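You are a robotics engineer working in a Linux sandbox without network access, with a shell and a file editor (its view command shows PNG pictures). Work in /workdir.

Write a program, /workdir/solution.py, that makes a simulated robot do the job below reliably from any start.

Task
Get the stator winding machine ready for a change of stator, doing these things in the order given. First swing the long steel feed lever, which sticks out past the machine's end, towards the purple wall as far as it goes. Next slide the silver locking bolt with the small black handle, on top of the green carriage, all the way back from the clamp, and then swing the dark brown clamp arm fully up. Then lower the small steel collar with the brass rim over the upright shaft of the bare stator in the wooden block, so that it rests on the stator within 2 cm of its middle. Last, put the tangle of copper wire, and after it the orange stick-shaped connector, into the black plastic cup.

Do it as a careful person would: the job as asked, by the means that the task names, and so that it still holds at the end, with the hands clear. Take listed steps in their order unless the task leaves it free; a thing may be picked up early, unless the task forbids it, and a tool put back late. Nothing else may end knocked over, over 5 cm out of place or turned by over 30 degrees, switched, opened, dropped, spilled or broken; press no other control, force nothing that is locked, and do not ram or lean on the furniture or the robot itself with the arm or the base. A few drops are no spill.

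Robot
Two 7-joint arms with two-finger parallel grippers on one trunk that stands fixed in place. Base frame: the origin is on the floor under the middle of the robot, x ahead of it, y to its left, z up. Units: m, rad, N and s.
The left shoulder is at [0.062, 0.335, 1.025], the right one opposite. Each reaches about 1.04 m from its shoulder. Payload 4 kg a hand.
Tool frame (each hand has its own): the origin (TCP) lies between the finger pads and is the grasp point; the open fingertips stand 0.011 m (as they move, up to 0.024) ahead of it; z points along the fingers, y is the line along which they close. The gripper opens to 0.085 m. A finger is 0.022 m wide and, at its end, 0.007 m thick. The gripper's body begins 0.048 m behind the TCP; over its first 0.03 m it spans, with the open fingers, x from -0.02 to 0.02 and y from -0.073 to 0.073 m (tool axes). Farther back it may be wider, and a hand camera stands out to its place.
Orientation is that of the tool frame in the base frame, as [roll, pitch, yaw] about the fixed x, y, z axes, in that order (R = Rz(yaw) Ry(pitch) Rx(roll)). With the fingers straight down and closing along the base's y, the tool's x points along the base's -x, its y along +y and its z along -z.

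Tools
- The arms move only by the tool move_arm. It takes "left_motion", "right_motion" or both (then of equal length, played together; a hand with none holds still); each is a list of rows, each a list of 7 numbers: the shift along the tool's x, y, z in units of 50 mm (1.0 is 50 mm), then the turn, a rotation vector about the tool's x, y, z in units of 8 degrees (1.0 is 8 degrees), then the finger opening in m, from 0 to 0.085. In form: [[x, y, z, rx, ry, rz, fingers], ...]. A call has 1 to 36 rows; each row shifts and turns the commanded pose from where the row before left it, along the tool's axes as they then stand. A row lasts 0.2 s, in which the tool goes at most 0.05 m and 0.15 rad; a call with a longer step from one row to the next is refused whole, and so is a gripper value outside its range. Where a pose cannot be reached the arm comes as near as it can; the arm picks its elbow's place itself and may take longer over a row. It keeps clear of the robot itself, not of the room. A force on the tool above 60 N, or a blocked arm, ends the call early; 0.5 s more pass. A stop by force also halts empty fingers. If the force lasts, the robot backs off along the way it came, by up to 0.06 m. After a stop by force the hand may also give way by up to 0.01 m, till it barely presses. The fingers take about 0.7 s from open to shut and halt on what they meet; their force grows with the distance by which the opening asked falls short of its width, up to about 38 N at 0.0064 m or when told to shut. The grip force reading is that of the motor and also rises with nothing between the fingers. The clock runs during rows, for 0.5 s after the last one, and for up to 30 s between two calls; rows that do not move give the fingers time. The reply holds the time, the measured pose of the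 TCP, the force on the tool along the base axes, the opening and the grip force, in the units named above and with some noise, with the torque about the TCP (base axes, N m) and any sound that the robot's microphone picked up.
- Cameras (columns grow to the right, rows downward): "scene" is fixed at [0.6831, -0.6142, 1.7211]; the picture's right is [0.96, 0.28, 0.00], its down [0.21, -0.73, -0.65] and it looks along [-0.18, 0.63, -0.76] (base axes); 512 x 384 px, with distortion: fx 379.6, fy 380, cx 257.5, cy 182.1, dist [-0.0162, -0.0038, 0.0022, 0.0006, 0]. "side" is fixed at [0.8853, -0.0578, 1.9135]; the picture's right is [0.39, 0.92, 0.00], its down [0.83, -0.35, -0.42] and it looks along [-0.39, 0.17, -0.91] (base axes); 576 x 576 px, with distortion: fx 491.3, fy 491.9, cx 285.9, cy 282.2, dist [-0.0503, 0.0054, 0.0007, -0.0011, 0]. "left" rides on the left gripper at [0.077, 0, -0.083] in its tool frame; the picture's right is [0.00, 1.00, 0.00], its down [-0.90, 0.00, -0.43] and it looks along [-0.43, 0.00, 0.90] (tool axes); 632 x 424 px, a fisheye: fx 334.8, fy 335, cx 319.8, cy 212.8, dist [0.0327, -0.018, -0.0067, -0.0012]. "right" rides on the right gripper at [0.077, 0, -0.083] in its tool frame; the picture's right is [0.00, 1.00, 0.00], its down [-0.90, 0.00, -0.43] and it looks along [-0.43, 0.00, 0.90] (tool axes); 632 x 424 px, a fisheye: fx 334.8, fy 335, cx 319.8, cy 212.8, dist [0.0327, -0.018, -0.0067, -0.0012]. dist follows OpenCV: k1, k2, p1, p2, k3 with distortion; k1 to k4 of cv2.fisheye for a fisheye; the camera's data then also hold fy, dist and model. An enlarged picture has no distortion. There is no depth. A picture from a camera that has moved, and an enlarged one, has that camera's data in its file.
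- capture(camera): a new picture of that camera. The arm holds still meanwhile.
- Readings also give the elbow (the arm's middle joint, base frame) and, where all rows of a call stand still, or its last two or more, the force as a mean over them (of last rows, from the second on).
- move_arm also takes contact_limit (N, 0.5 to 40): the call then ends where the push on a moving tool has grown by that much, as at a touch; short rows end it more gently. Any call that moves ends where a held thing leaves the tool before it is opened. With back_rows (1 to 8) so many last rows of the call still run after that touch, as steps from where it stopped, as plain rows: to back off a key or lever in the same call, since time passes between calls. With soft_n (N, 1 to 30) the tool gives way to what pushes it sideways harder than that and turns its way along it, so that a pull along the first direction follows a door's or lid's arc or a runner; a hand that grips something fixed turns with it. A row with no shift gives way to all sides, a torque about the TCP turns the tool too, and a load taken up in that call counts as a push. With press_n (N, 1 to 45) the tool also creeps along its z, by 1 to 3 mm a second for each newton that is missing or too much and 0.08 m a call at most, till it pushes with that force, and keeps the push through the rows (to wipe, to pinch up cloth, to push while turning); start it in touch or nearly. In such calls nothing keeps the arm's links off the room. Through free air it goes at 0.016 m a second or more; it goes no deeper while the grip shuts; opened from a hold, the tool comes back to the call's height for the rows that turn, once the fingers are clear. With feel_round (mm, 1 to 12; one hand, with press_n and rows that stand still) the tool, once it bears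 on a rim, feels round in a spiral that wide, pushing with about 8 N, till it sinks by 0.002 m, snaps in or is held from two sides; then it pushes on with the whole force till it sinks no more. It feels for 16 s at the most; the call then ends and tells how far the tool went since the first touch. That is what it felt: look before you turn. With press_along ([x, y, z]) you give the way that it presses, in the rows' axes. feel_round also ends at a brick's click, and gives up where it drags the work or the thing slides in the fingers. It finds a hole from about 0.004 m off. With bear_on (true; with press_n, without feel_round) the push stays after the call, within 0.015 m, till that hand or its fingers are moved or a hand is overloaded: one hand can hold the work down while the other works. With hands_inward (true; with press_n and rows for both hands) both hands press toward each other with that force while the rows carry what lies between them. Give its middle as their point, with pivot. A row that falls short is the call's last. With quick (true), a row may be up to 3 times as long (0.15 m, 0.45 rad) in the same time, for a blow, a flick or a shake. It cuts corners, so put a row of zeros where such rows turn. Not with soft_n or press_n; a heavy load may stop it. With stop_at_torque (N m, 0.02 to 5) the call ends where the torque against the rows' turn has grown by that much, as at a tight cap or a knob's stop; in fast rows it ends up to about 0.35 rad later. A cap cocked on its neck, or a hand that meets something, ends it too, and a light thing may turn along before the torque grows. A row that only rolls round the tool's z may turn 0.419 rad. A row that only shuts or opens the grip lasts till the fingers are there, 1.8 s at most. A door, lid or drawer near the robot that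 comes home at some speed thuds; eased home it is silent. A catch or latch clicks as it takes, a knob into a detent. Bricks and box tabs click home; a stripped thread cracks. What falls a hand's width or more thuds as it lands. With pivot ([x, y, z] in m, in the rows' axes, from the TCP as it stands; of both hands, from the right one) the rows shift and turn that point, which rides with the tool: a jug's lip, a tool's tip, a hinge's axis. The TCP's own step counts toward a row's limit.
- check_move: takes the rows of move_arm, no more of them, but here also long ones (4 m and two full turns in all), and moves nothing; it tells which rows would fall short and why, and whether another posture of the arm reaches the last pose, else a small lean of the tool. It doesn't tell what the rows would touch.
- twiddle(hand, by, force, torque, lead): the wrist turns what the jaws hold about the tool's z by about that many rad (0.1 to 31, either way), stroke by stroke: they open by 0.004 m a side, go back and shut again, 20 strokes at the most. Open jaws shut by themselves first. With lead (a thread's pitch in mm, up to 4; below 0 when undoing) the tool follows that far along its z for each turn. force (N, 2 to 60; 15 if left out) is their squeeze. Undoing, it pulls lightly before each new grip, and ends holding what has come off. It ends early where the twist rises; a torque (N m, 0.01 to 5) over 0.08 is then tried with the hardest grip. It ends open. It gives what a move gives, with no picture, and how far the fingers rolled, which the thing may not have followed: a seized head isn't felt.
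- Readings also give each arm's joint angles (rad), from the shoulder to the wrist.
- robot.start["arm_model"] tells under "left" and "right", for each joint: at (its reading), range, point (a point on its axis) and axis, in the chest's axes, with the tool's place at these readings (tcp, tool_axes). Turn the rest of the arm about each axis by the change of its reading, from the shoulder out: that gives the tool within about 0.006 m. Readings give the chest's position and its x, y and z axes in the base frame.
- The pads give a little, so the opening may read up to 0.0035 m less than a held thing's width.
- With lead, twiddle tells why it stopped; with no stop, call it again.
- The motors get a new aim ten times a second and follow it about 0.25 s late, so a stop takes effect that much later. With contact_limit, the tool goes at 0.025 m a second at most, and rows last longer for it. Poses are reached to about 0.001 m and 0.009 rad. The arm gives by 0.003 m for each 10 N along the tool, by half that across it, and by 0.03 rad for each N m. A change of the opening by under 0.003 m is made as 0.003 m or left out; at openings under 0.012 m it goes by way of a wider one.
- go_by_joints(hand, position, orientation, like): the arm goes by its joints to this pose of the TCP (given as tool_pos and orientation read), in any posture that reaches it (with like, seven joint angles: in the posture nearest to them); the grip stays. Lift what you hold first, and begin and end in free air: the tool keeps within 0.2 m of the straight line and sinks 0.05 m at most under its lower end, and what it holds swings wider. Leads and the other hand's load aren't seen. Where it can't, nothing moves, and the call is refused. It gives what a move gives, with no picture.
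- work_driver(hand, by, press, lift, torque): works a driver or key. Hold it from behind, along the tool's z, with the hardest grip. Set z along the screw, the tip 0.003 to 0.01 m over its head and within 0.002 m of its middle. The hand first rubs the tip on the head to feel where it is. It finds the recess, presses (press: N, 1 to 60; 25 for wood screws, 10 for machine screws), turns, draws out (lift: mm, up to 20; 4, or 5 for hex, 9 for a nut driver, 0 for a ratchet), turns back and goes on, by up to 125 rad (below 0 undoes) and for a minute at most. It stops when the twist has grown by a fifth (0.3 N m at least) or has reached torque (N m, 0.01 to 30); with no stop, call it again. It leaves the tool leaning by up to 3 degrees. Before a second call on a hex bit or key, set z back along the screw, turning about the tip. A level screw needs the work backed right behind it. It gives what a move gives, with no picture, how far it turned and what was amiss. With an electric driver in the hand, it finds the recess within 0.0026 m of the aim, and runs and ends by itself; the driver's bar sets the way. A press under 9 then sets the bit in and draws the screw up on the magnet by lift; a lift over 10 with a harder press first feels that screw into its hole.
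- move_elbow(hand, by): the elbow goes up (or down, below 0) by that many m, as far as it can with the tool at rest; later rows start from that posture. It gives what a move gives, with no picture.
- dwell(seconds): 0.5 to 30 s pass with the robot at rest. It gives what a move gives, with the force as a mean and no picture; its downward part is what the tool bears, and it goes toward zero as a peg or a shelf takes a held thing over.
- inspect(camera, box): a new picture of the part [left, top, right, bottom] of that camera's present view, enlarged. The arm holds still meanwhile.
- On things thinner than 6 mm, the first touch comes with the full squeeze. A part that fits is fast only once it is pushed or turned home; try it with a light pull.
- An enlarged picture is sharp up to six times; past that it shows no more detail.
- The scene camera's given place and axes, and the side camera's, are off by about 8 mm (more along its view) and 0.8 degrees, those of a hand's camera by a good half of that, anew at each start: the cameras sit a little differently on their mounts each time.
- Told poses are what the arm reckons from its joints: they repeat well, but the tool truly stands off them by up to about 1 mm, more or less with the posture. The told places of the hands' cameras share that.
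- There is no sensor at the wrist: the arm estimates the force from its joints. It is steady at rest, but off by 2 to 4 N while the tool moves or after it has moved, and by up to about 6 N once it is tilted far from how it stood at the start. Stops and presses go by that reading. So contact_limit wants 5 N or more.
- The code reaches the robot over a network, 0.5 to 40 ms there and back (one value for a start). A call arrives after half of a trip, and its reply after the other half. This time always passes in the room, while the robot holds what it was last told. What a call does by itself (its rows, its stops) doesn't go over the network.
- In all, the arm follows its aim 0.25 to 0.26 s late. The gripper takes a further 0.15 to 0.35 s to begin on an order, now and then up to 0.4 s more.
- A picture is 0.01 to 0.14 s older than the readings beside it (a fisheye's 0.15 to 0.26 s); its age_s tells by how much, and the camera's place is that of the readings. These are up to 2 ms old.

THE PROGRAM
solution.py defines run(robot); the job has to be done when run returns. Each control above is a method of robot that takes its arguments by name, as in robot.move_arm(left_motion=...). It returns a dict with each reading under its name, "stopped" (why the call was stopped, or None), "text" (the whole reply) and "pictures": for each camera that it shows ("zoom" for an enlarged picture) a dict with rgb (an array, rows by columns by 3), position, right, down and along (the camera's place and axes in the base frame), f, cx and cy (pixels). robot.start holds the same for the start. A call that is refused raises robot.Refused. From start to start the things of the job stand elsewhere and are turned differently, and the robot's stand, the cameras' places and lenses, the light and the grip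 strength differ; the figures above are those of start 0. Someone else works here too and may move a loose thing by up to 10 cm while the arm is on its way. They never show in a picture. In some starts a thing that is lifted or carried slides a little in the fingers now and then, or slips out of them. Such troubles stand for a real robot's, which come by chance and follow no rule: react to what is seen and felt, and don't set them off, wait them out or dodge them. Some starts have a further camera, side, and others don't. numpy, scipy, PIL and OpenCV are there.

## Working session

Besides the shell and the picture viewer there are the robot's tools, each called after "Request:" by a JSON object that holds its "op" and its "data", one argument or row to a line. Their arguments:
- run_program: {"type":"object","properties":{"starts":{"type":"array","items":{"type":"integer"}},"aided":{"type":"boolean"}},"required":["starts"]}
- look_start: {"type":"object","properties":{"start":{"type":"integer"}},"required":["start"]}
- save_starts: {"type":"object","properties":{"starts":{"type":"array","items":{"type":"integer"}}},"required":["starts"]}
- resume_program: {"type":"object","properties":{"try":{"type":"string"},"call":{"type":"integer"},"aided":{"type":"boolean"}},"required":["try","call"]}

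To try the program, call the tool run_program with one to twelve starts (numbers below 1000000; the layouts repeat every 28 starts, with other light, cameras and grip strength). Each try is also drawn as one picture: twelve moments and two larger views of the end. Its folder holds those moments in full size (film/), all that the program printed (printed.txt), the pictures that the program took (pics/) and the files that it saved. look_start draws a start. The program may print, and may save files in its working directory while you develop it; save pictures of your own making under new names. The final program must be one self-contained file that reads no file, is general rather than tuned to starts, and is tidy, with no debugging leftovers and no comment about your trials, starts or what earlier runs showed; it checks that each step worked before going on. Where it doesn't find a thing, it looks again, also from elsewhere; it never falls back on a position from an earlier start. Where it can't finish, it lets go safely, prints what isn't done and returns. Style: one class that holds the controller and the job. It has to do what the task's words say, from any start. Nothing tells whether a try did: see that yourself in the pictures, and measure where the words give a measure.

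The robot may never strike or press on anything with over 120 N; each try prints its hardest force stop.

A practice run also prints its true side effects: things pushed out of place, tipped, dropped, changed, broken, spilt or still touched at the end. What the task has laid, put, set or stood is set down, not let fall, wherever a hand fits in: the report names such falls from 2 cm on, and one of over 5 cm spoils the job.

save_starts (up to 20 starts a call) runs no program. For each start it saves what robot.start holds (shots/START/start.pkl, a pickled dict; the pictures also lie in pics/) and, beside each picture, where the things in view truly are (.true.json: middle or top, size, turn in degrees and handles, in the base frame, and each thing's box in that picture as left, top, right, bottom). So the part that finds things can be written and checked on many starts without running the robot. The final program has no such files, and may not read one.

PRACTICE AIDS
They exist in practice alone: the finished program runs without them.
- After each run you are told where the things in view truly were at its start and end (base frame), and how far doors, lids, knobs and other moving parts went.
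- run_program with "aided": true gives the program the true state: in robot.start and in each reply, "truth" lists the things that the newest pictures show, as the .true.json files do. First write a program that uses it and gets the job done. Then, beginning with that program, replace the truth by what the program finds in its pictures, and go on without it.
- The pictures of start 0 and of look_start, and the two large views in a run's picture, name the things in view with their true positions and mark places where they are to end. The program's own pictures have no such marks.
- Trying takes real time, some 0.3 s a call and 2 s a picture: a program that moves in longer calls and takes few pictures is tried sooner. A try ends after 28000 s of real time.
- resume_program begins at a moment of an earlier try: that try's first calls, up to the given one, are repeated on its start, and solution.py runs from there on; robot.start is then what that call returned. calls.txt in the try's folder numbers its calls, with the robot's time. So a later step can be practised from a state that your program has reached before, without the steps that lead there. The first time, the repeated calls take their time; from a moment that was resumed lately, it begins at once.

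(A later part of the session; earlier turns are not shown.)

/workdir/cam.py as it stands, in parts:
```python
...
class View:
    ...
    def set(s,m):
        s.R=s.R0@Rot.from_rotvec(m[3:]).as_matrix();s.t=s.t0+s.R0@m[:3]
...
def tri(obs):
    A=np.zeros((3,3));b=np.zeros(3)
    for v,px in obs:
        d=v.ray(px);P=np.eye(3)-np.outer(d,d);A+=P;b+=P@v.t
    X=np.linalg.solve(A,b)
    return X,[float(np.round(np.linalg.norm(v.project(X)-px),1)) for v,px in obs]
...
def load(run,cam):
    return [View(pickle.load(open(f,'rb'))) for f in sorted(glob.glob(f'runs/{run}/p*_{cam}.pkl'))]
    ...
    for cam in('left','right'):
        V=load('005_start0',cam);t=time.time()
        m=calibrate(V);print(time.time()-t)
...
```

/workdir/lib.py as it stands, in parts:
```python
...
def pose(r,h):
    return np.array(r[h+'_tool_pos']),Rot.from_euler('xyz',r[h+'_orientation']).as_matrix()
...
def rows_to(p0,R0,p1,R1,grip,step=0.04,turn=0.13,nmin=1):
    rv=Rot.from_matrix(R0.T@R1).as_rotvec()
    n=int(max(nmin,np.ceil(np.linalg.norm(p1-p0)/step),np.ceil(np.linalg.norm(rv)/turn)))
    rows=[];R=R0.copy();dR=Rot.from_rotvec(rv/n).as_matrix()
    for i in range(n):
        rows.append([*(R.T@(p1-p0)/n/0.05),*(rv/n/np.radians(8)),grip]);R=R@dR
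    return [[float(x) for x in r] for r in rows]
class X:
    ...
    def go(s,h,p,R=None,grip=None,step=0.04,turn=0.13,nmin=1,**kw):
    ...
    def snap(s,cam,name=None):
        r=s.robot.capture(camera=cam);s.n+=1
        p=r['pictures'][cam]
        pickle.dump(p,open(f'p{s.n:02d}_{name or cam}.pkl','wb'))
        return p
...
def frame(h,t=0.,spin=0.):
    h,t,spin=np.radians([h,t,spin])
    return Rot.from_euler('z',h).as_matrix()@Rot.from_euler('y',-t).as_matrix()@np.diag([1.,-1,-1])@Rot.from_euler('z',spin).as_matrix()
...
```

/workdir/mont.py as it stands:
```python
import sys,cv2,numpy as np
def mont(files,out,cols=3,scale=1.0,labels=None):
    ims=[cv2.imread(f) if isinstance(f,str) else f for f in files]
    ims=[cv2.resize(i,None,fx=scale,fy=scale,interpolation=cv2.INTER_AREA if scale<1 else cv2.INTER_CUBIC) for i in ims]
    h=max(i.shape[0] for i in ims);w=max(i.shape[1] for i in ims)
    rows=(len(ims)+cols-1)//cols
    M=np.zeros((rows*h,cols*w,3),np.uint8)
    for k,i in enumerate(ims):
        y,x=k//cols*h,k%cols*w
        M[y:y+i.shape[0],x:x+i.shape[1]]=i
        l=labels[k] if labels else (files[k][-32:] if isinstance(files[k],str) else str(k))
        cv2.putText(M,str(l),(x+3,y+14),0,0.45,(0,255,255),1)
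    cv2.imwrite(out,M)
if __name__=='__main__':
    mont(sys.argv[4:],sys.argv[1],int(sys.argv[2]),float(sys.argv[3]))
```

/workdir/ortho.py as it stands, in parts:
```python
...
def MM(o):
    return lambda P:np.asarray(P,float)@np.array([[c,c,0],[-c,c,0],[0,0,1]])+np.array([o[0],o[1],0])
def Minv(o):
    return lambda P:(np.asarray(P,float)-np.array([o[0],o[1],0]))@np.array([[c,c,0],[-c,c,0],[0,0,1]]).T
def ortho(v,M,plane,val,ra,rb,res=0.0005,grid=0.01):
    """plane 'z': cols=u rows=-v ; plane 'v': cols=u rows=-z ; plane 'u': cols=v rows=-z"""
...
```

```bash
cd /workdir; tail -22 runs/006_start0/printed.txt | head -12| cut -c1-150; ls runs/006_start0/pics/0*_left.png runs/006_start0/pics/1*_left.png | tr '\n' ' '; python3 mont.py v/a.png 3 0.8 $(ls runs/006_start0/pics/*_left.png | tail -n +12| head -9); sed -i "s/005_start0/006_start0/; s/V=load('006_start0',cam);/V=load('006_start0',cam)[:10];/" cam.py; python3 cam.py
```

```text
go left [0.7739 0.2866 1.08  ] err [-0.4  0.2 -1.1] 0.008 F [0.1, 3.3, 1.7] open 0.085 0.1 None None t 75.5 q [-0.747, 0.866, -0.993, 1.302, -0.25, 0.
go left [0.7315 0.1876 1.1   ] err [-0.3  0.6 -0.1] 0.002 F [-0.7, 2.9, 2.0] open 0.085 0.0 None None t 78.4 q [-0.585, 0.665, -0.899, 1.429, -0.25, 0
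go left [0.741  0.1547 1.095 ] err [-0.   0.  -0.3] 0.007 F [-0.5, 3.6, 2.0] open 0.0355 0.0 None None t 80.8 q [-0.485, 0.67, -0.852, 1.415, -0.234, 
go left [0.7633 0.1324 1.073 ] err [0.5 0.1 0.4] 0.003 F [0.0, 3.6, 0.7] open 0.0355 0.0 None None t 83.6 q [-0.391, 0.73, -0.796, 1.356, -0.211, 0.44
go left [0.7633 0.1324 1.073 ] err [0.3 0.2 0.1] 0.003 F [-1.1, 2.3, 2.5] open 0.0183 0.0 None None t 85.9 q [-0.391, 0.73, -0.796, 1.356, -0.211, 0.4
go left [0.7538 0.1229 1.073 ] err [0.  1.  0.1] 0.009 F [0.2, 4.0, 1.6] open 0.0183 0.3 None None t 87.0 q [-0.38, 0.707, -0.791, 1.389, -0.209, 0.42
go left [0.7432 0.1122 1.073 ] err [-0.3 -0.4 -0.1] 0.004 F [2.0, 3.9, 0.6] open 0.0187 0.7 None None t 88.1 q [-0.377, 0.689, -0.803, 1.435, -0.22, 0
go left [0.7326 0.1016 1.073 ] err [ 0.6  0.1 -0.2] 0.007 F [0.3, 2.2, 0.5] open 0.0187 0.3 None None t 89.2 q [-0.36, 0.663, -0.794, 1.477, -0.227, 0
go left [0.7149 0.084  1.073 ] err [5.4 6.1 0.6] 0.014 F [9.5, 7.2, 1.4] open 0.0195 4.4 None click t 91.2 q [-0.347, 0.635, -0.796, 1.527, -0.234, 0.
go left [0.7241 0.0932 1.073 ] err [-6.  -5.8  0.4] 0.012 F [0.6, 3.0, 1.4] open 0.0347 0.0 None None t 93.5 q [-0.351, 0.646, -0.803, 1.506, -0.232, 
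go left [0.6877 0.1296 1.11  ] err [ 0.3 -0.7 -0.8] 0.008 F [0.2, 2.2, -0.6] open 0.0347 0.0 None None t 94.4 q [-0.527, 0.559, -0.911, 1.562, -0.272,
go left [0.7874 0.2576 1.08  ] err [-0.3  1.6  0.5] 0.004 F [-1.7, 2.0, 1.3] open 0.0347 0.0 None None t 97.0 q [-0.606, 0.824, -0.878, 1.203, -0.19, 
runs/006_start0/pics/000_left.png runs/006_start0/pics/042_left.png runs/006_start0/pics/046_left.png runs/006_start0/pics/049_left.png runs/006_start0/pics/053_left.png runs/006_start0/pics/057_left.png runs/006_start0/pics/060_left.png runs/006_start0/pics/064_left.png runs/006_start0/pics/067_left.png runs/006_start0/pics/071_left.png runs/006_start0/pics/074_left.png runs/006_start0/pics/079_left.png runs/006_start0/pics/088_left.png runs/006_start0/pics/092_left.png runs/006_start0/pics/096_left.png runs/006_start0/pics/100_left.png runs/006_start0/pics/103_left.png runs/006_start0/pics/106_left.png runs/006_start0/pics/110_left.png runs/006_start0/pics/113_left.png runs/006_start0/pics/117_left.png runs/006_start0/pics/120_left.png runs/006_start0/pics/123_left.png runs/006_start0/pics/128_left.png pairs 45 4866
mount [ 4.07 -1.07 -4.8   4.11 -1.99  5.49] sd [0.23 0.25 0.49 0.57 0.52 0.82] med 0.5575578235517753 inl 0.6222770242498973 view dev [0.23 0.3  0.24 0.66 0.89 0.59]
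15.617245197296143
pairs 10 1326
mount [ 4.16 -2.52 -4.38  0.55 -2.65  4.54] sd [0.31 0.68 1.08 0.88 0.94 1.72] med 0.6598799717567111 inl 0.5965309200603318 view dev [0.11 0.19 0.32 0.76 0.28 0.31]
pairs 15 2145
mount [ 3.65 -0.66 -4.13  5.75 -0.25  6.  ] sd [0.37 0.32 0.84 0.84 0.74 1.61] med 0.38046200648050243 inl 0.7062937062937062 view dev [0.13 0.34 0.3  0.61 1.   0.44]
pairs 20 3323
mount [-1.95  4.77  6.75 -3.94  3.64 -4.87] sd [0.21 0.42 1.   0.56 0.78 1.63] med 0.4372878211494587 inl 0.6439963888052964 view dev [0.14 0.07 0.13 0.5  0.35 0.42]
6.382362127304077
pairs 9 1578
mount [-1.89  4.18  7.76 -4.33  3.23 -4.98] sd [0.22 0.57 1.32 0.6  1.05 2.37] med 0.4000420710103142 inl 0.6831432192648923 view dev [0.11 0.13 0.1  0.74 0.49 0.42]
pairs 15 2157
mount [-1.91  4.92  6.56 -3.72  3.21 -3.89] sd [0.22 0.44 1.04 0.57 0.8  1.67] med 0.4378365738200046 inl 0.6388502549837738 view dev [0.18 0.08 0.16 0.54 0.36 0.51]
```

View /workdir/v/a.png

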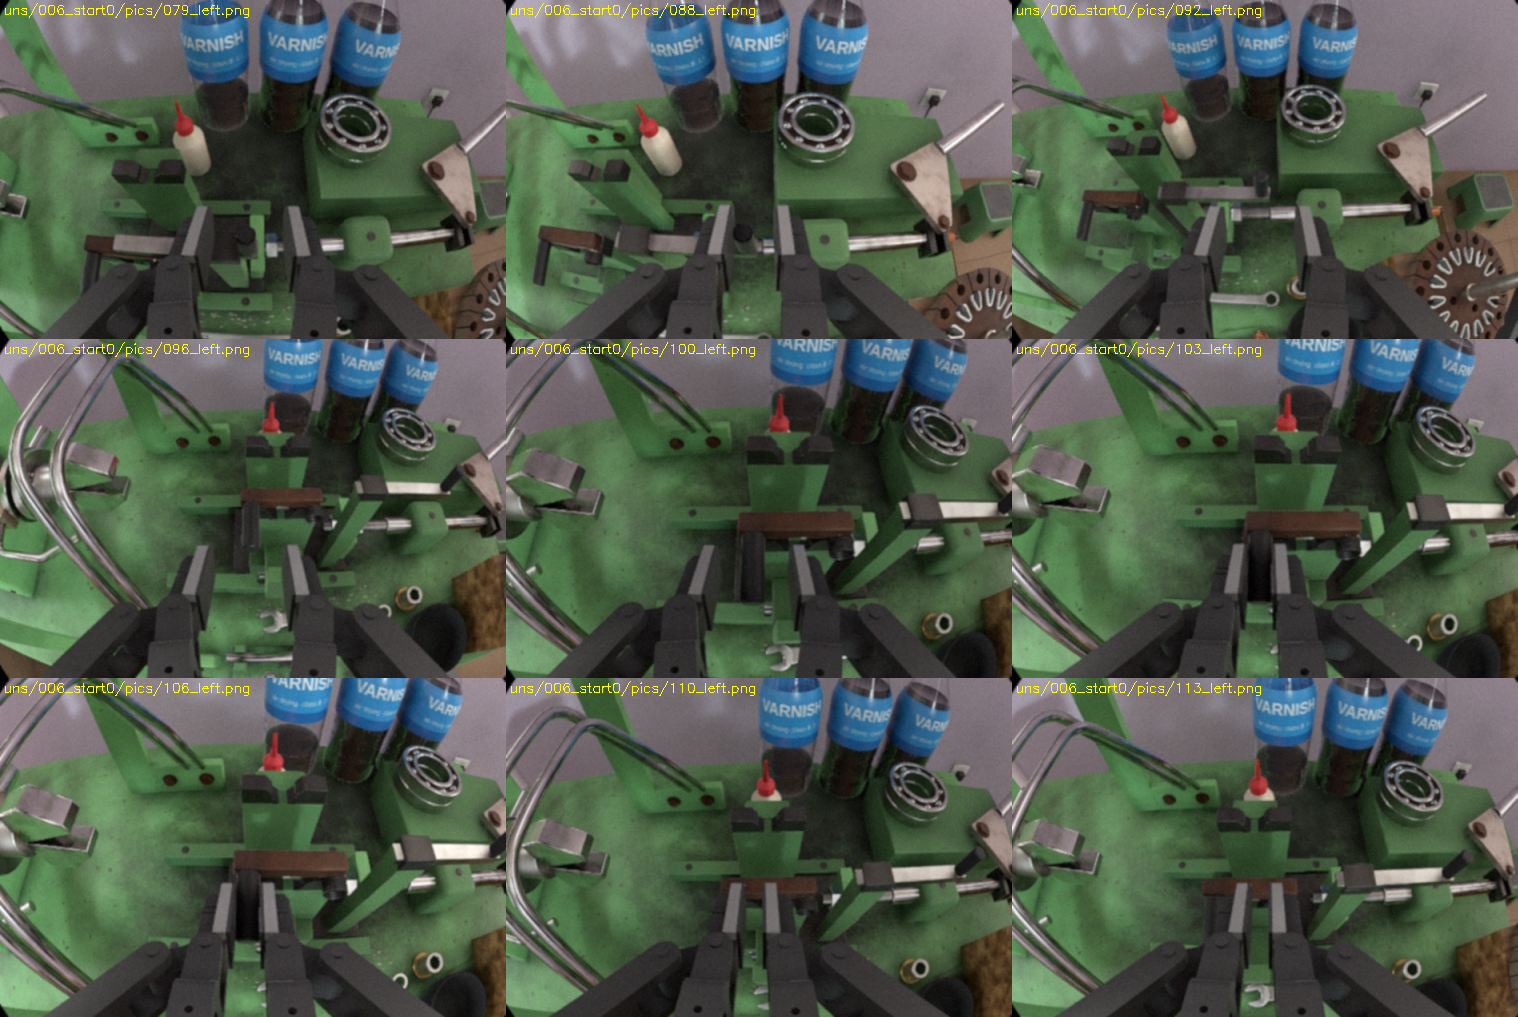

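```bash
cd /workdir; python3 - <<'E'
from ortho import *
from mont import mont
import cam
V=load('006_start0','left')
m=np.array([4.07,-1.07,-4.8,4.11,-1.99,5.49])/1000
for v in V:v.set(m)
M=MM([0.682,-0.1165])
ims=[ortho(V[k],M,'z',0.85,(0.0,0.52),(0.04,0.32),0.0007) for k in (2,3,5,7)]
mont(ims,'v/a.png',2)
mont([V[k].rgb[...,::-1].copy() for k in (6,7,8,9)],'v/b.png',2,1.3)
E
```

```text
(no output)
```

View /workdir/v/a.png

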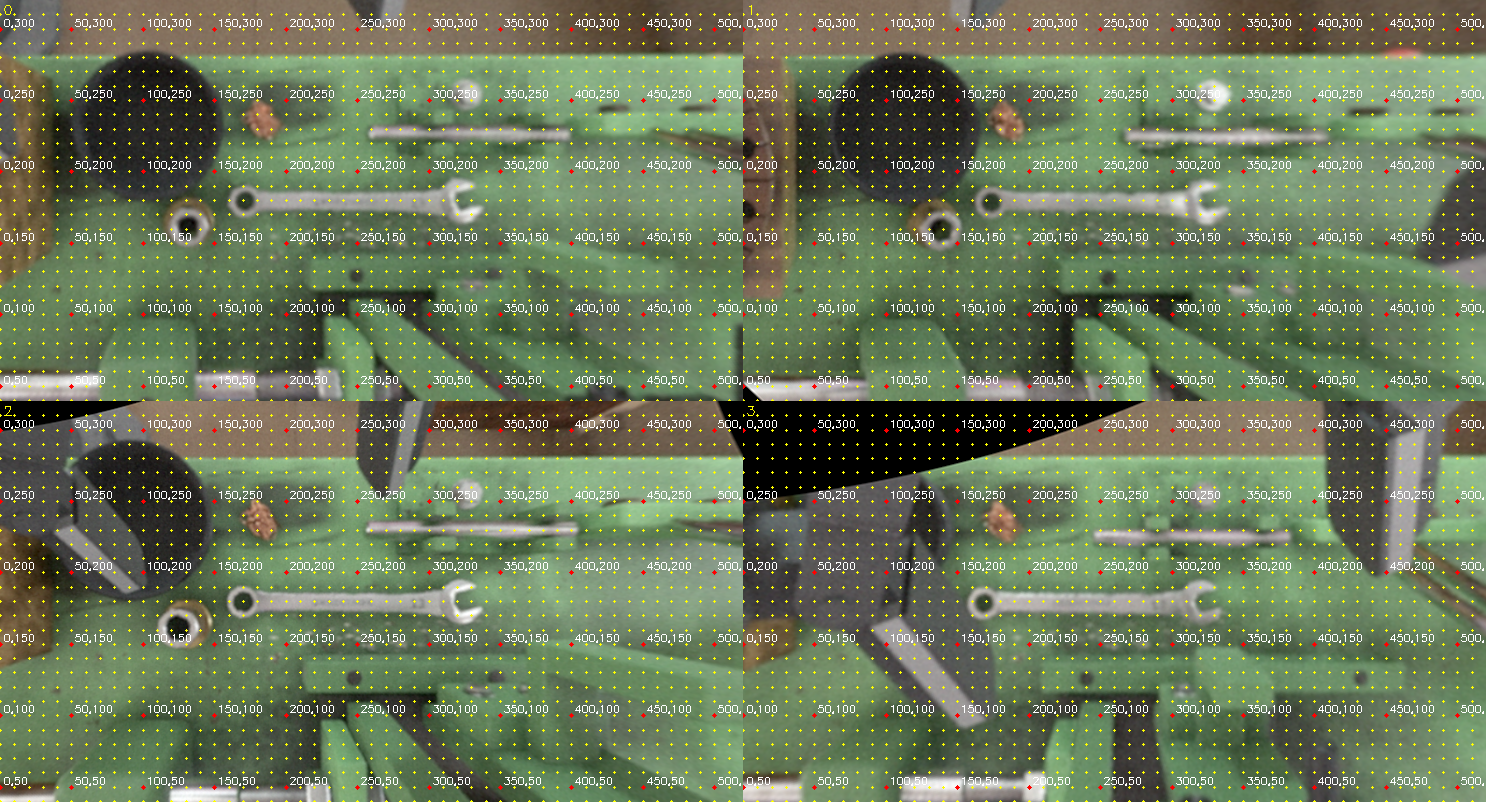

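View /workdir/v/b.png

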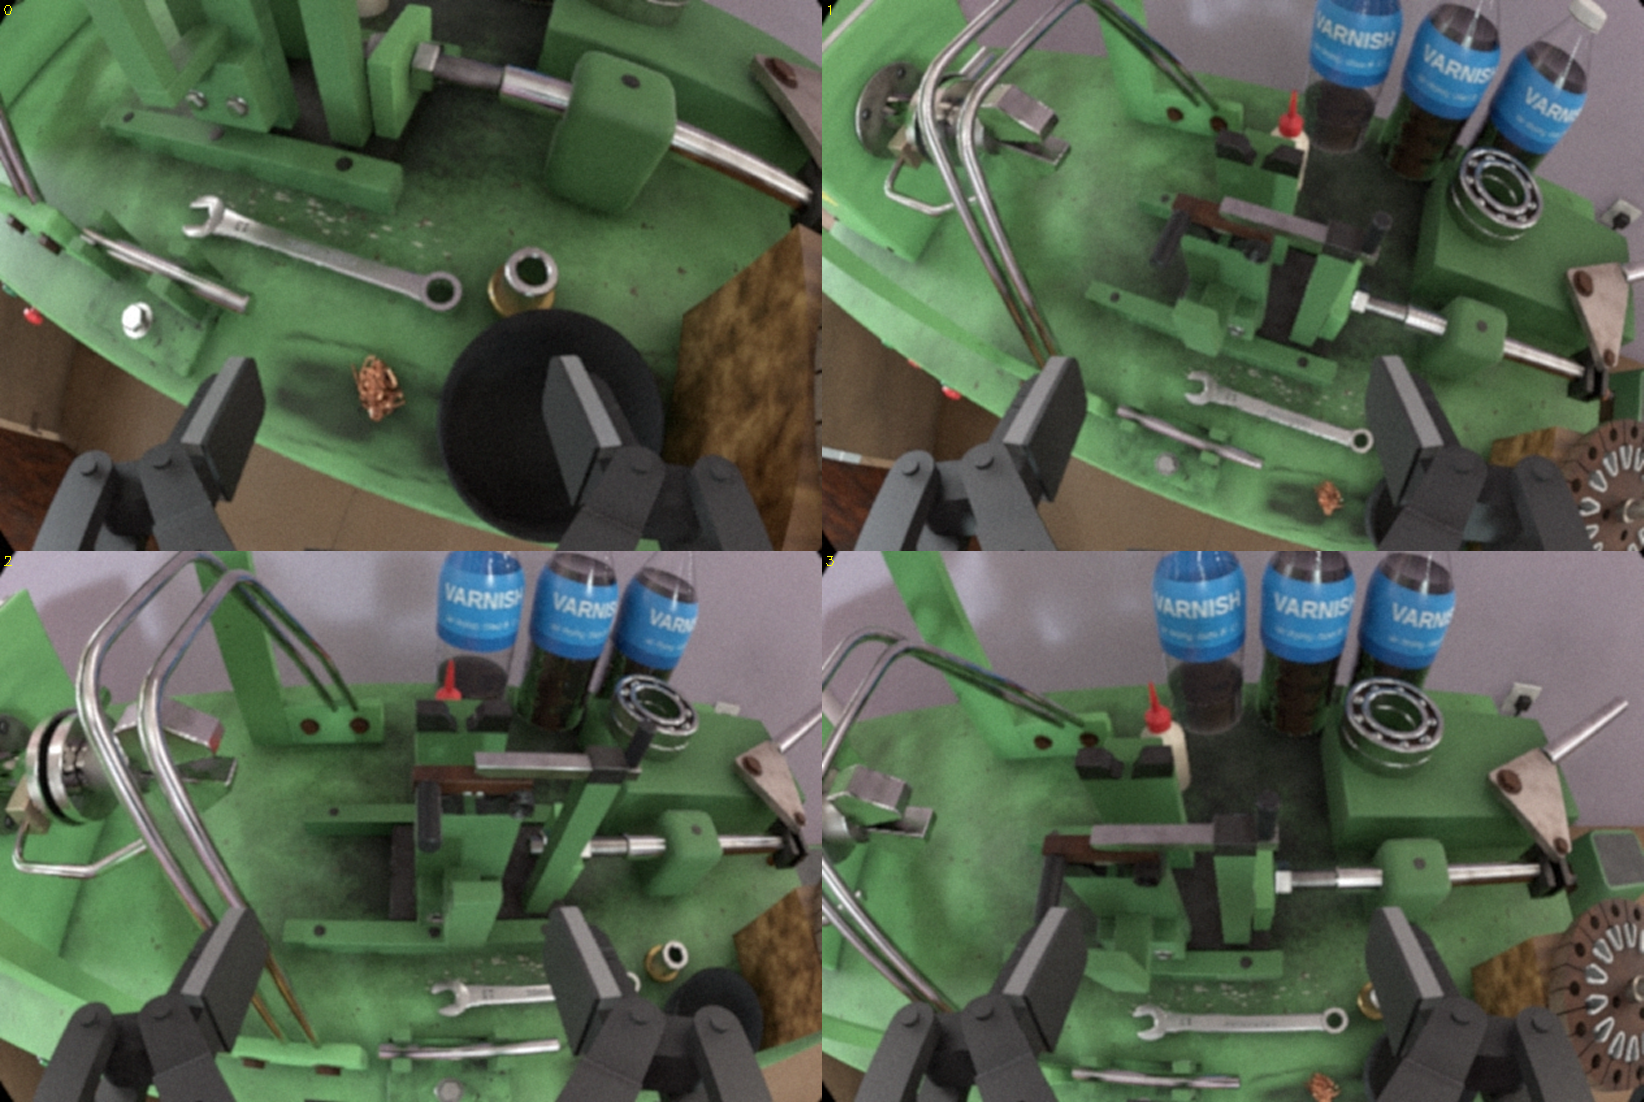

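```bash
cd /workdir; cat > t1.py <<'E'
from ortho import *
from mont import mont
V=load('006_start0','left')
m=np.array([4.07,-1.07,-4.8,4.11,-1.99,5.49])/1000
for v in V:v.set(m)
Mi=Minv([0.682,-0.1165]);M=MM([0.682,-0.1165])
def T(name,*pts,VV=[V[k] for k in (6,7,8,9)],sc=1.3,w=822,h=551,cols=2):
    obs=[(VV[int(y//h)*cols+int(x//w)],(np.array([x%w,y%h])+.5)/sc-.5) for x,y in pts]
    X,e=tri(obs);print(name,np.round(Mi(X)*1000,1),e)
if __name__=='__main__':
  T('bracket top +v -u',(500,902),(1218,330),(1146,957))
  T('bracket top +v +u',(456,902),(1180,319),(1098,955))
  T('guide screw',(632,80),(1482,326),(698,828),(1419,863))
  T('rail screw',(344,163),(1303,361),(1246,962))
  T('rail screw2',(128,119),(1114,297),(319,930))
  T('rod end',(246,304),(1261,463),(557,1045),(1239,1082))
  T('rod end2',(88,234),(1119,410),(380,1052),(1074,1075))
  T('nut',(135,317),(1165,463),(449,1091))
  T('pivot',(782,72),(1583,281),(752,764),(1508,779))
  T('pin',(1608,356),(790,828),(1559,845))
  T('collar top',(531,271),(674,954))
  T('tube foot',(1047,362),(315,1043))
  T('tube bend',(965,140),(150,690))
  T('peg end',(1160,258),(430,843),(1045,900))
  T('bolt peg top',(1381,220),(646,732),(1266,801))
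  T('oil tip',(1293,92),(451,660),(1153,683))
  T('pedestal corner',(552,8),(1420,248),(1338,817))
  T('bearing',(1502,183),(655,702),(1394,715))
  T('bolt end',(1222,204),(476,760),(1092,833))
E
python3 t1.py;  python3 - <<'E'
from ortho import *
from mont import mont
V=load('006_start0','right')
m=np.array([-1.95,4.77,6.75,-3.94,3.64,-4.87])/1000
for v in V:v.set(m)
mont([V[k].rgb[...,::-1].copy() for k in (0,1,2,5)],'v/b.png',2,1.3)
E
```

```text
bracket top +v -u [300.4 155.6 976.7] [1.2, 5.5, 5.2]
bracket top +v +u [325.4 158.  982.8] [1.2, 5.7, 5.7]
guide screw [109.1  75.2 931.5] [0.8, 0.5, 1.0, 0.7]
rail screw [241.1 132.3 873.9] [0.7, 0.5, 0.3]
rail screw2 [422.3 132.8 872.2] [1.0, 0.3, 1.0]
rod end [247.1 225.6 883.7] [0.5, 0.6, 0.3, 0.3]
rod end2 [370.2 226.3 882.3] [1.9, 0.6, 0.5, 1.8]
nut [322.  252.9 860.2] [0.5, 0.4, 0.3]
pivot [-4.000e-01 -3.300e+00  9.356e+02] [0.8, 0.4, 0.6, 0.8]
pin [-85.4  37.8 882.8] [2.0, 1.4, 0.6]
collar top [131.3 164.2 877. ] [0.7, 0.4]
tube foot [393.6 226.4 986. ] [8.1, 10.7]
tube bend [ 424.2  156.8 1118.3] [9.1, 13.4]
peg end [ 341.2  141.6 1021.5] [2.9, 6.3, 8.2]
bolt peg top [ 234.1  106.6 1062.8] [1.3, 2.5, 1.6]
oil tip [315.8 -59.4 984.6] [1.7, 1.1, 1.8]
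pedestal corner [165.   21.9 923.3] [12.7, 7.7, 6.5]
bearing [109.8 -59.5 954. ] [1.5, 1.0, 2.5]
bolt end [ 316.8  107.9 1038.3] [0.8, 0.5, 1.1]
```

View /workdir/v/b.png

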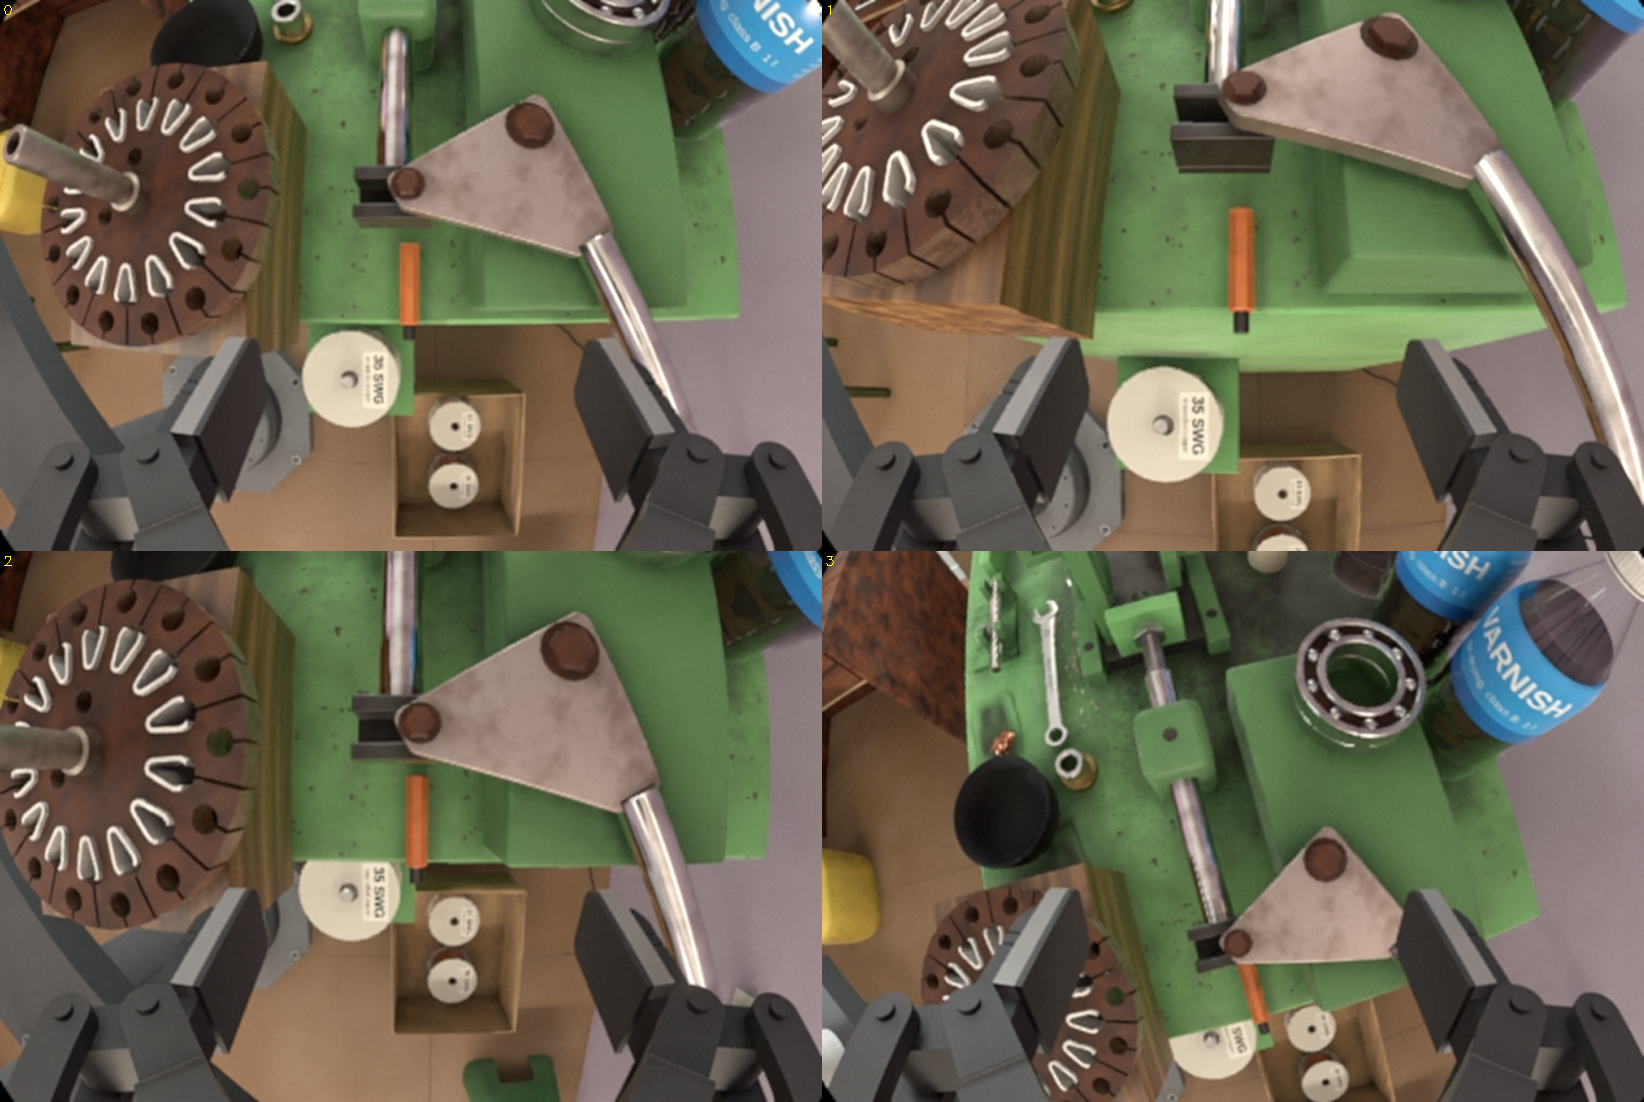

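```bash
cd /workdir; python3 - <<'E'
from t1 import *
VR=load('006_start0','right')
for v in VR:v.set(np.array([-1.95,4.77,6.75,-3.94,3.64,-4.87])/1000)
W=[VR[k] for k in (0,1,2,5)]
np.set_printoptions(suppress=True)
T('pivot',(530,124),(1389,35),(570,649),(1326,859),VV=W)
T('pin',(406,183),(1243,88),(418,723),(1237,943),VV=W)
T('conn +u',(410,245),(1241,211),(417,778),VV=W)
T('conn -u',(410,322),(1241,310),(417,866),(1262,1021),VV=W)
T('tip',(410,337),(1241,331),(417,881),(1265,1032),VV=W)
T('yoke top -u +v',(353,216),(1171,138),(352,757),(1196,967),VV=W)
T('yoke top +u +v',(355,168),(1175,85),(353,696),(1188,929),VV=W)
T('table corner',(739,317),(1625,305),(768,858),(1540,916),VV=W)
T('ped top corner -u+v',(483,308),(1352,256),(506,864),(1322,1010),VV=W)
T('ped top corner -u-v',(686,303),(724,860),VV=W)
T('ped top corner +u+v',(1229,670),(463,0),VV=W)
T('block top corner +u -v',(268,62),(236,569),(1088,864),VV=W)
T('block bottom +u-v',(306,126),(1119,90),(294,636),(1125,873),VV=W)
T('hub',(126,190),(885,78),(77,749),VV=W)
T('hole',(135,156),(84,701),VV=W)
T('hole2',(248,187),(1034,66),(219,742),(1115,995),VV=W)
T('spool',(348,379),(1162,425),(347,892),(1210,1039),VV=W)
T('collar',(286,13),(1069,764),VV=W)
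T('rod start',(596,236),(1489,157),(639,792),VV=W)
ims=[ortho(V[0],M,'z',1.054,(-0.075,-0.015),(0.175,0.235),0.00015),ortho(V[1],M,'z',1.054,(-0.075,-0.015),(0.175,0.235),0.00015),ortho(V[1],M,'v',0.204,(-0.095,0.005),(0.96,1.06),0.00025),ortho(V[6],M,'z',0.88,(0.1,0.16),(0.135,0.195),0.00015),ortho(V[5],M,'z',0.88,(0.1,0.16),(0.135,0.195),0.00015),ortho(V[6],M,'v',0.164,(0.1,0.16),(0.835,0.895),0.00015),ortho(V[5],M,'z',0.89,(0.045,0.165),(0.17,0.29),0.0003),ortho(V[2],M,'z',0.89,(0.045,0.165),(0.17,0.29),0.0003)]
mont(ims,'v/a.png',4)
E
grep -n "" runs/006_start0/calls.txt | sed -n 68,86p
cat > e4.py <<'E'
def run(robot):
    x=X(robot)
    o=np.array([0.682,-0.1165,0]);c=np.sqrt(.5)
    M=lambda u,v,z:o+np.array([c*(u-v),c*(u+v),z])
    x.r=robot.dwell(seconds=0.5)
    C=lambda a,v=0.147:M(0.291+0.0485*np.cos(np.radians(a+8.3)),v,1.018+0.0485*np.sin(np.radians(a+8.3)))
    Rr=lambda a:Rot.from_rotvec(np.array([c,-c,0])*np.radians(a+8.3-90)).as_matrix()@frame(-45,90)
    x.go('left',M(0.3,0.21,1.08),frame(-45,75),grip=0.03)
    x.go('left',C(0,0.21),Rr(20));x.snap('left')
    x.go('left',C(0),Rr(20),contact_limit=8);x.snap('left')
    x.go('left',C(0),Rr(20),grip=0.018)
    p0,_=pose(x.r,'left');cur=(C(0),Rr(20))
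    for a in list(range(5,41,5))+list(range(50,111,10))+[115,120,125,130]:
        nxt=(C(a),Rr(20+a*0.7))
        x.r=robot.move_arm(left_motion=rows_to(*cur,*nxt,0.018),contact_limit=35);cur=nxt
        p,_=pose(x.r,'left');F=np.array(x.r['left_ft_force']);e=(p-nxt[0])*1000
        print(a,'err uvz',np.round([c*(e[0]+e[1]),c*(e[1]-e[0]),e[2]],1),'F',np.round([c*(F[0]+F[1]),c*(F[1]-F[0]),F[2]],1),x.r['stopped'],x.r.get('heard'),x.r['left_joint angles'])
        if x.r['stopped'] or np.linalg.norm(F)>35:break
    x.snap('left')
    x.r=robot.move_arm(left_motion=rows_to(*cur,C(a-12),cur[1],0.03))
    x.go('left',C(a-12,0.21));x.snap('left')
    x.snap('side');x.snap('scene')
E
cat lib.py e4.py > solution.py
```

```text
pivot [  1.   -0.4 937.7] [0.3, 0.5, 0.3, 0.3]
pin [-34.3  66.3 936.3] [0.5, 0.3, 0.4, 0.1]
conn +u [-56.2  65.9 861.4] [0.6, 0.5, 0.4]
conn -u [-108.8   65.7  859.8] [1.1, 0.9, 0.6, 0.2]
tip [-119.    65.7  857.3] [1.0, 0.9, 0.4, 0.5]
yoke top -u +v [-46.4  96.8 916.5] [1.3, 1.5, 2.0, 1.7]
yoke top +u +v [-19.5  95.9 920.1] [1.0, 1.0, 0.4, 1.0]
table corner [-109.3 -213.3  849.4] [0.2, 2.0, 2.2, 0.3]
ped top corner -u+v [-97.7  23.5 914.5] [1.2, 1.2, 0.5, 0.8]
ped top corner -u-v [ -96.8 -103.9  920. ] [0.0, 0.1]
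ped top corner +u+v [249.5   4.7 744.4] [2.9, 3.0]
block top corner +u -v [ 33.6 142.6 952.4] [0.5, 3.5, 2.4]
block bottom +u-v [ 35.4 144.6 853.1] [1.3, 1.2, 0.3, 1.2]
hub [-44.1 202.7 978.6] [0.2, 2.1, 2.0]
hole [-22.1 208.9 967.3] [0.2, 0.2]
hole2 [-43.8 139.4 967.2] [0.5, 0.2, 1.0, 0.5]
spool [-189.7  147.   609.7] [0.2, 0.3, 0.1, 0.2]
collar [133.6 167.  871.4] [0.3, 0.2]
rod start [-61.1 -34.2 937.8] [0.6, 0.4, 0.7]
68:68 88.1 s move_arm
69:69 89.2 s move_arm
70:70 91.2 s move_arm
71:71 92.2 s dwell
72:72 92.2 s capture
73:73 93.5 s move_arm
74:74 94.4 s move_arm
75:75 95.4 s dwell
76:76 95.5 s capture
77:77 97.0 s move_arm
78:78 98.0 s dwell
79:79 98.1 s capture
80:80 101.1 s move_arm
81:81 102.2 s dwell
82:82 102.2 s capture
83:83 103.4 s move_arm
84:84 104.5 s dwell
85:85 104.5 s capture
86:86 105.8 s move_arm
```

View /workdir/v/a.png

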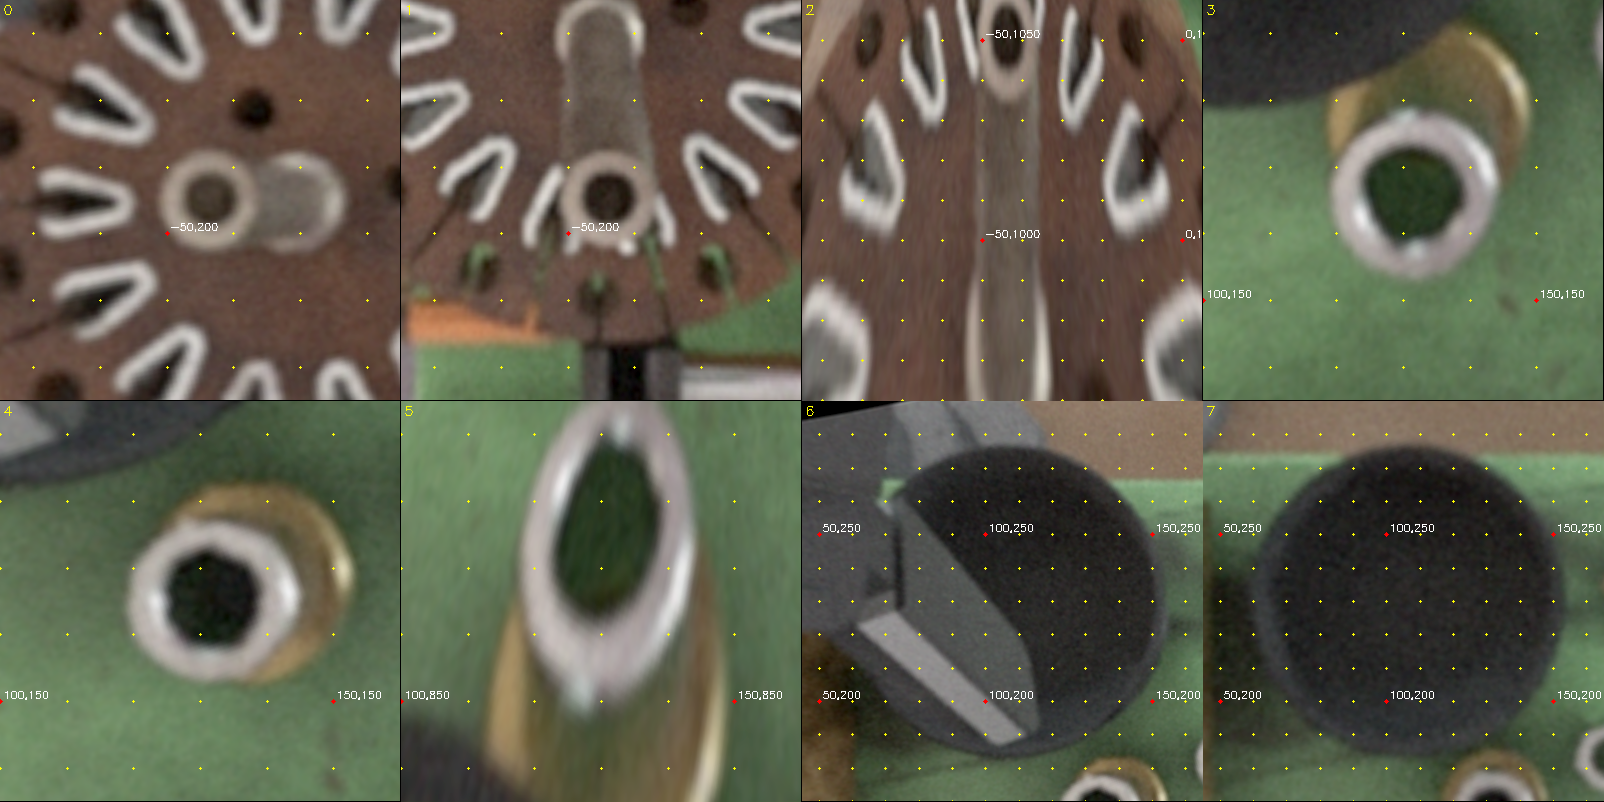

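Request:
{"op": "resume_program", "data": {
  "try": "runs/006_start0",
  "call": 76,
  "aided": true
}}

```text
start 0: the program ran to its end; ended at 132 s after 36 calls; force stops 0; side effects: none; picture: runs/007_start0/film.png
truly, at the start (base frame, m): feed lever middle [0.565, -0.142, 0.932], turned to 56.0 degrees (shut 0.0, open 56.0); clamp locking bolt middle [0.841, 0.195, 1.04], slid to 0.055 (shut 0.0, open 0.055); shaft clamp middle [0.879, 0.243, 1.025], turned to -0.0 degrees (shut 0.0, open 115.0); shaft spacer collar middle [0.658, 0.092, 0.865], turned -45.0 degrees; bare stator middle [0.506, -0.003, 0.981], turned -45.0 degrees; copper wire wad middle [0.646, 0.177, 0.855], turned -175.0 degrees; canopy black top [0.594, 0.12, 0.854], turned -45.0 degrees; orange lead connector middle [0.573, -0.132, 0.856], turned -45.0 degrees; wooden stator stand middle [0.506, -0.003, 0.9], turned 45.0 degrees; fan canopy middle [0.594, 0.12, 0.87], turned -45.0 degrees
truly, at the end (base frame, m): feed lever middle [0.638, -0.228, 0.932], turned to -0.0 degrees (shut 0.0, open 56.0); clamp locking bolt middle [0.752, 0.107, 1.04], slid to 0.0 (shut 0.0, open 0.055); shaft clamp middle [0.793, 0.158, 1.045], turned to 115.0 degrees (shut 0.0, open 115.0); shaft spacer collar middle [0.658, 0.092, 0.865], turned -45.0 degrees; bare stator middle [0.506, -0.003, 0.981], turned -45.0 degrees; copper wire wad middle [0.646, 0.177, 0.855], turned -175.0 degrees; canopy black top [0.594, 0.12, 0.854], turned -45.0 degrees; orange lead connector middle [0.573, -0.132, 0.856], turned -45.0 degrees; stator slide middle [0.817, 0.127, 0.912], slid to -0.0 (shut 0.0, open 0.07); spanner middle [0.728, 0.184, 0.854], turned 45.0 degrees; fan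 canopy middle [0.594, 0.12, 0.87], turned -45.0 degrees; machine oil bottle middle [0.947, 0.064, 0.917], turned -45.0 degrees; open ball bearing middle [0.799, -0.08, 0.948], turned -25.0 degrees; open ball bearing middle [0.799, -0.08, 0.928], turned -45.0 degrees; wooden stator stand middle [0.506, -0.003, 0.9], turned 45.0 degrees; winding flyer middle [1.061, 0.367, 1.01], turned to 0.0 degrees (shut 0.0, open 360.0)
truly, parts that move: feed lever turns from 0 (shut) to 56 (open) degrees: 56 at the start, -0 to 56 on the way, -0 at the end; clamp locking bolt slides from 0 (shut) to 55 (open) mm: 55 at the start, -0 to 55 on the way, 0 at the end; shaft clamp turns from 0 (shut) to 115 (open) degrees: -0 at the start, -0 to 115 on the way, 115 at the end; stator slide slides from 0 (shut) to 70 (open) mm: -0 at the start, -0 to -0 on the way, -0 at the end; winding flyer turns from 0 (shut) to 360 (open) degrees: 0 at the start, 0 to 0 on the way, 0 at the end
0.   0.2] 0.005 F [0.2, 4.1, 0.9] open 0.0296 0.0 None None t 106.0 q [-0.787, 1.541, -1.491, 1.44, -0.529, 0.15, 0.988] []
go left [0.8178 0.2271 1.025 ] err [ 0.   0.1 -0.3] 0.005 F [0.6, 4.3, 2.3] open 0.0175 0.0 None None t 108.3 q [-0.787, 1.552, -1.499, 1.442, -0.524, 0.15, 0.997] []
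5 err uvz [ 0.2  0.6 -0.8] F [3.3 2.2 1.2] None None [-0.789, 1.546, -1.504, 1.445, -0.496, 0.145, 1.025]
10 err uvz [ 1.7  0.6 -2.9] F [ 5.5  2.1 -5.1] None None [-0.789, 1.536, -1.501, 1.442, -0.469, 0.148, 1.051]
15 err uvz [ 3.2  0.3 -5.8] F [  6.3   1.5 -10. ] None None [-0.789, 1.529, -1.499, 1.443, -0.443, 0.145, 1.077]
20 err uvz [ 6.8  1.1 -7.3] F [ 10.4   0.9 -11.3] None None [-0.791, 1.532, -1.511, 1.449, -0.414, 0.127, 1.11]
25 err uvz [ 8.4  1.1 -9.8] F [ 11.    0.2 -16.5] None None [-0.791, 1.529, -1.513, 1.45, -0.384, 0.126, 1.14]
30 err uvz [ 10.3   1.1 -12.5] F [ 13.9  -1.7 -18. ] None None [-0.792, 1.539, -1.525, 1.459, -0.353, 0.112, 1.176]
35 err uvz [-3.  -0.9  3.1] F [1.9 0.8 1.8] None None [-0.789, 1.515, -1.539, 1.477, -0.328, 0.113, 1.199]
40 err uvz [0.2 0.9 0.2] F [2.5 1.5 2.4] None None [-0.792, 1.518, -1.546, 1.491, -0.298, 0.091, 1.23]
50 err uvz [ 0.7  0.4 -0.4] F [4.5 2.3 1.5] None None [-0.794, 1.515, -1.559, 1.513, -0.241, 0.066, 1.29]
60 err uvz [-0.1  0.1 -0.3] F [4.1 2.7 1.3] None None [-0.794, 1.515, -1.569, 1.539, -0.18, 0.035, 1.347]
70 err uvz [ 1.   1.1 -0.8] F [3.2 2.5 0.6] None None [-0.796, 1.51, -1.571, 1.56, -0.117, 0.021, 1.405]
80 err uvz [ 1.   0.8 -0.4] F [4.7 3.5 1.3] None None [-0.796, 1.511, -1.576, 1.587, -0.052, -0.007, 1.464]
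90 err uvz [ 1.2  0.7 -0.8] F [3.7 2.7 3.1] None None [-0.796, 1.506, -1.573, 1.613, 0.01, -0.035, 1.518]
100 err uvz [-0.4  0.4 -1.4] F [4.  2.  2.3] None None [-0.794, 1.515, -1.573, 1.644, 0.082, -0.07, 1.581]
110 err uvz [-0.   0.4 -1.1] F [1.3 1.9 0.2] None None [-0.792, 1.508, -1.56, 1.663, 0.145, -0.087, 1.634]
115 err uvz [ 0.   0.3 -0.8] F [4.1 2.3 1.3] None None [-0.791, 1.517, -1.56, 1.674, 0.183, -0.098, 1.665]
120 err uvz [1.  0.9 0.2] F [6.5 1.8 2.2] None None [-0.792, 1.518, -1.555, 1.684, 0.22, -0.112, 1.695]
125 err uvz [4.3 1.1 1.8] F [9.3 1.3 7.3] None None [-0.791, 1.513, -1.546, 1.693, 0.25, -0.131, 1.719]
130 err uvz [7.2 0.9 4.2] F [13.2 -2.1 11.1] None None [-0.791, 1.513, -1.541, 1.7, 0.284, -0.145, 1.749]
go left [0.719  0.2175 1.0571] err [-0.1 -0.8  0.3] 0.004 F [1.0, 4.3, 2.1] open 0.0183 0.1 None None t 130.7 q [-0.941, 1.511, -1.56, 1.812, 0.3, -0.089, 1.731] []
```

```bash
cd /workdir; ls runs/007_start0/pics/*.png runs/007_start0/film; python3 mont.py v/a.png 3 1 $(ls runs/007_start0/pics/*_side.png | tail -1) $(ls runs/007_start0/pics/*_scene.png | tail -1) runs/007_start0/film/05* $(ls runs/007_start0/pics/*_left.png | tail -3)
```

```text
runs/007_start0/pics/093_left.png
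runs/007_start0/pics/100_left.png
runs/007_start0/pics/103_left.png
runs/007_start0/pics/129_left.png
runs/007_start0/pics/133_left.png
runs/007_start0/pics/134_side.png
runs/007_start0/pics/135_scene.png

runs/007_start0/film:
00_0s.png
01_13s.png
02_23s.png
03_40s.png
04_54s.png
05_64s.png
06_75s.png
07_86s.png
08_97s.png
09_113s.png
10_126s.png
11_132s.png
```

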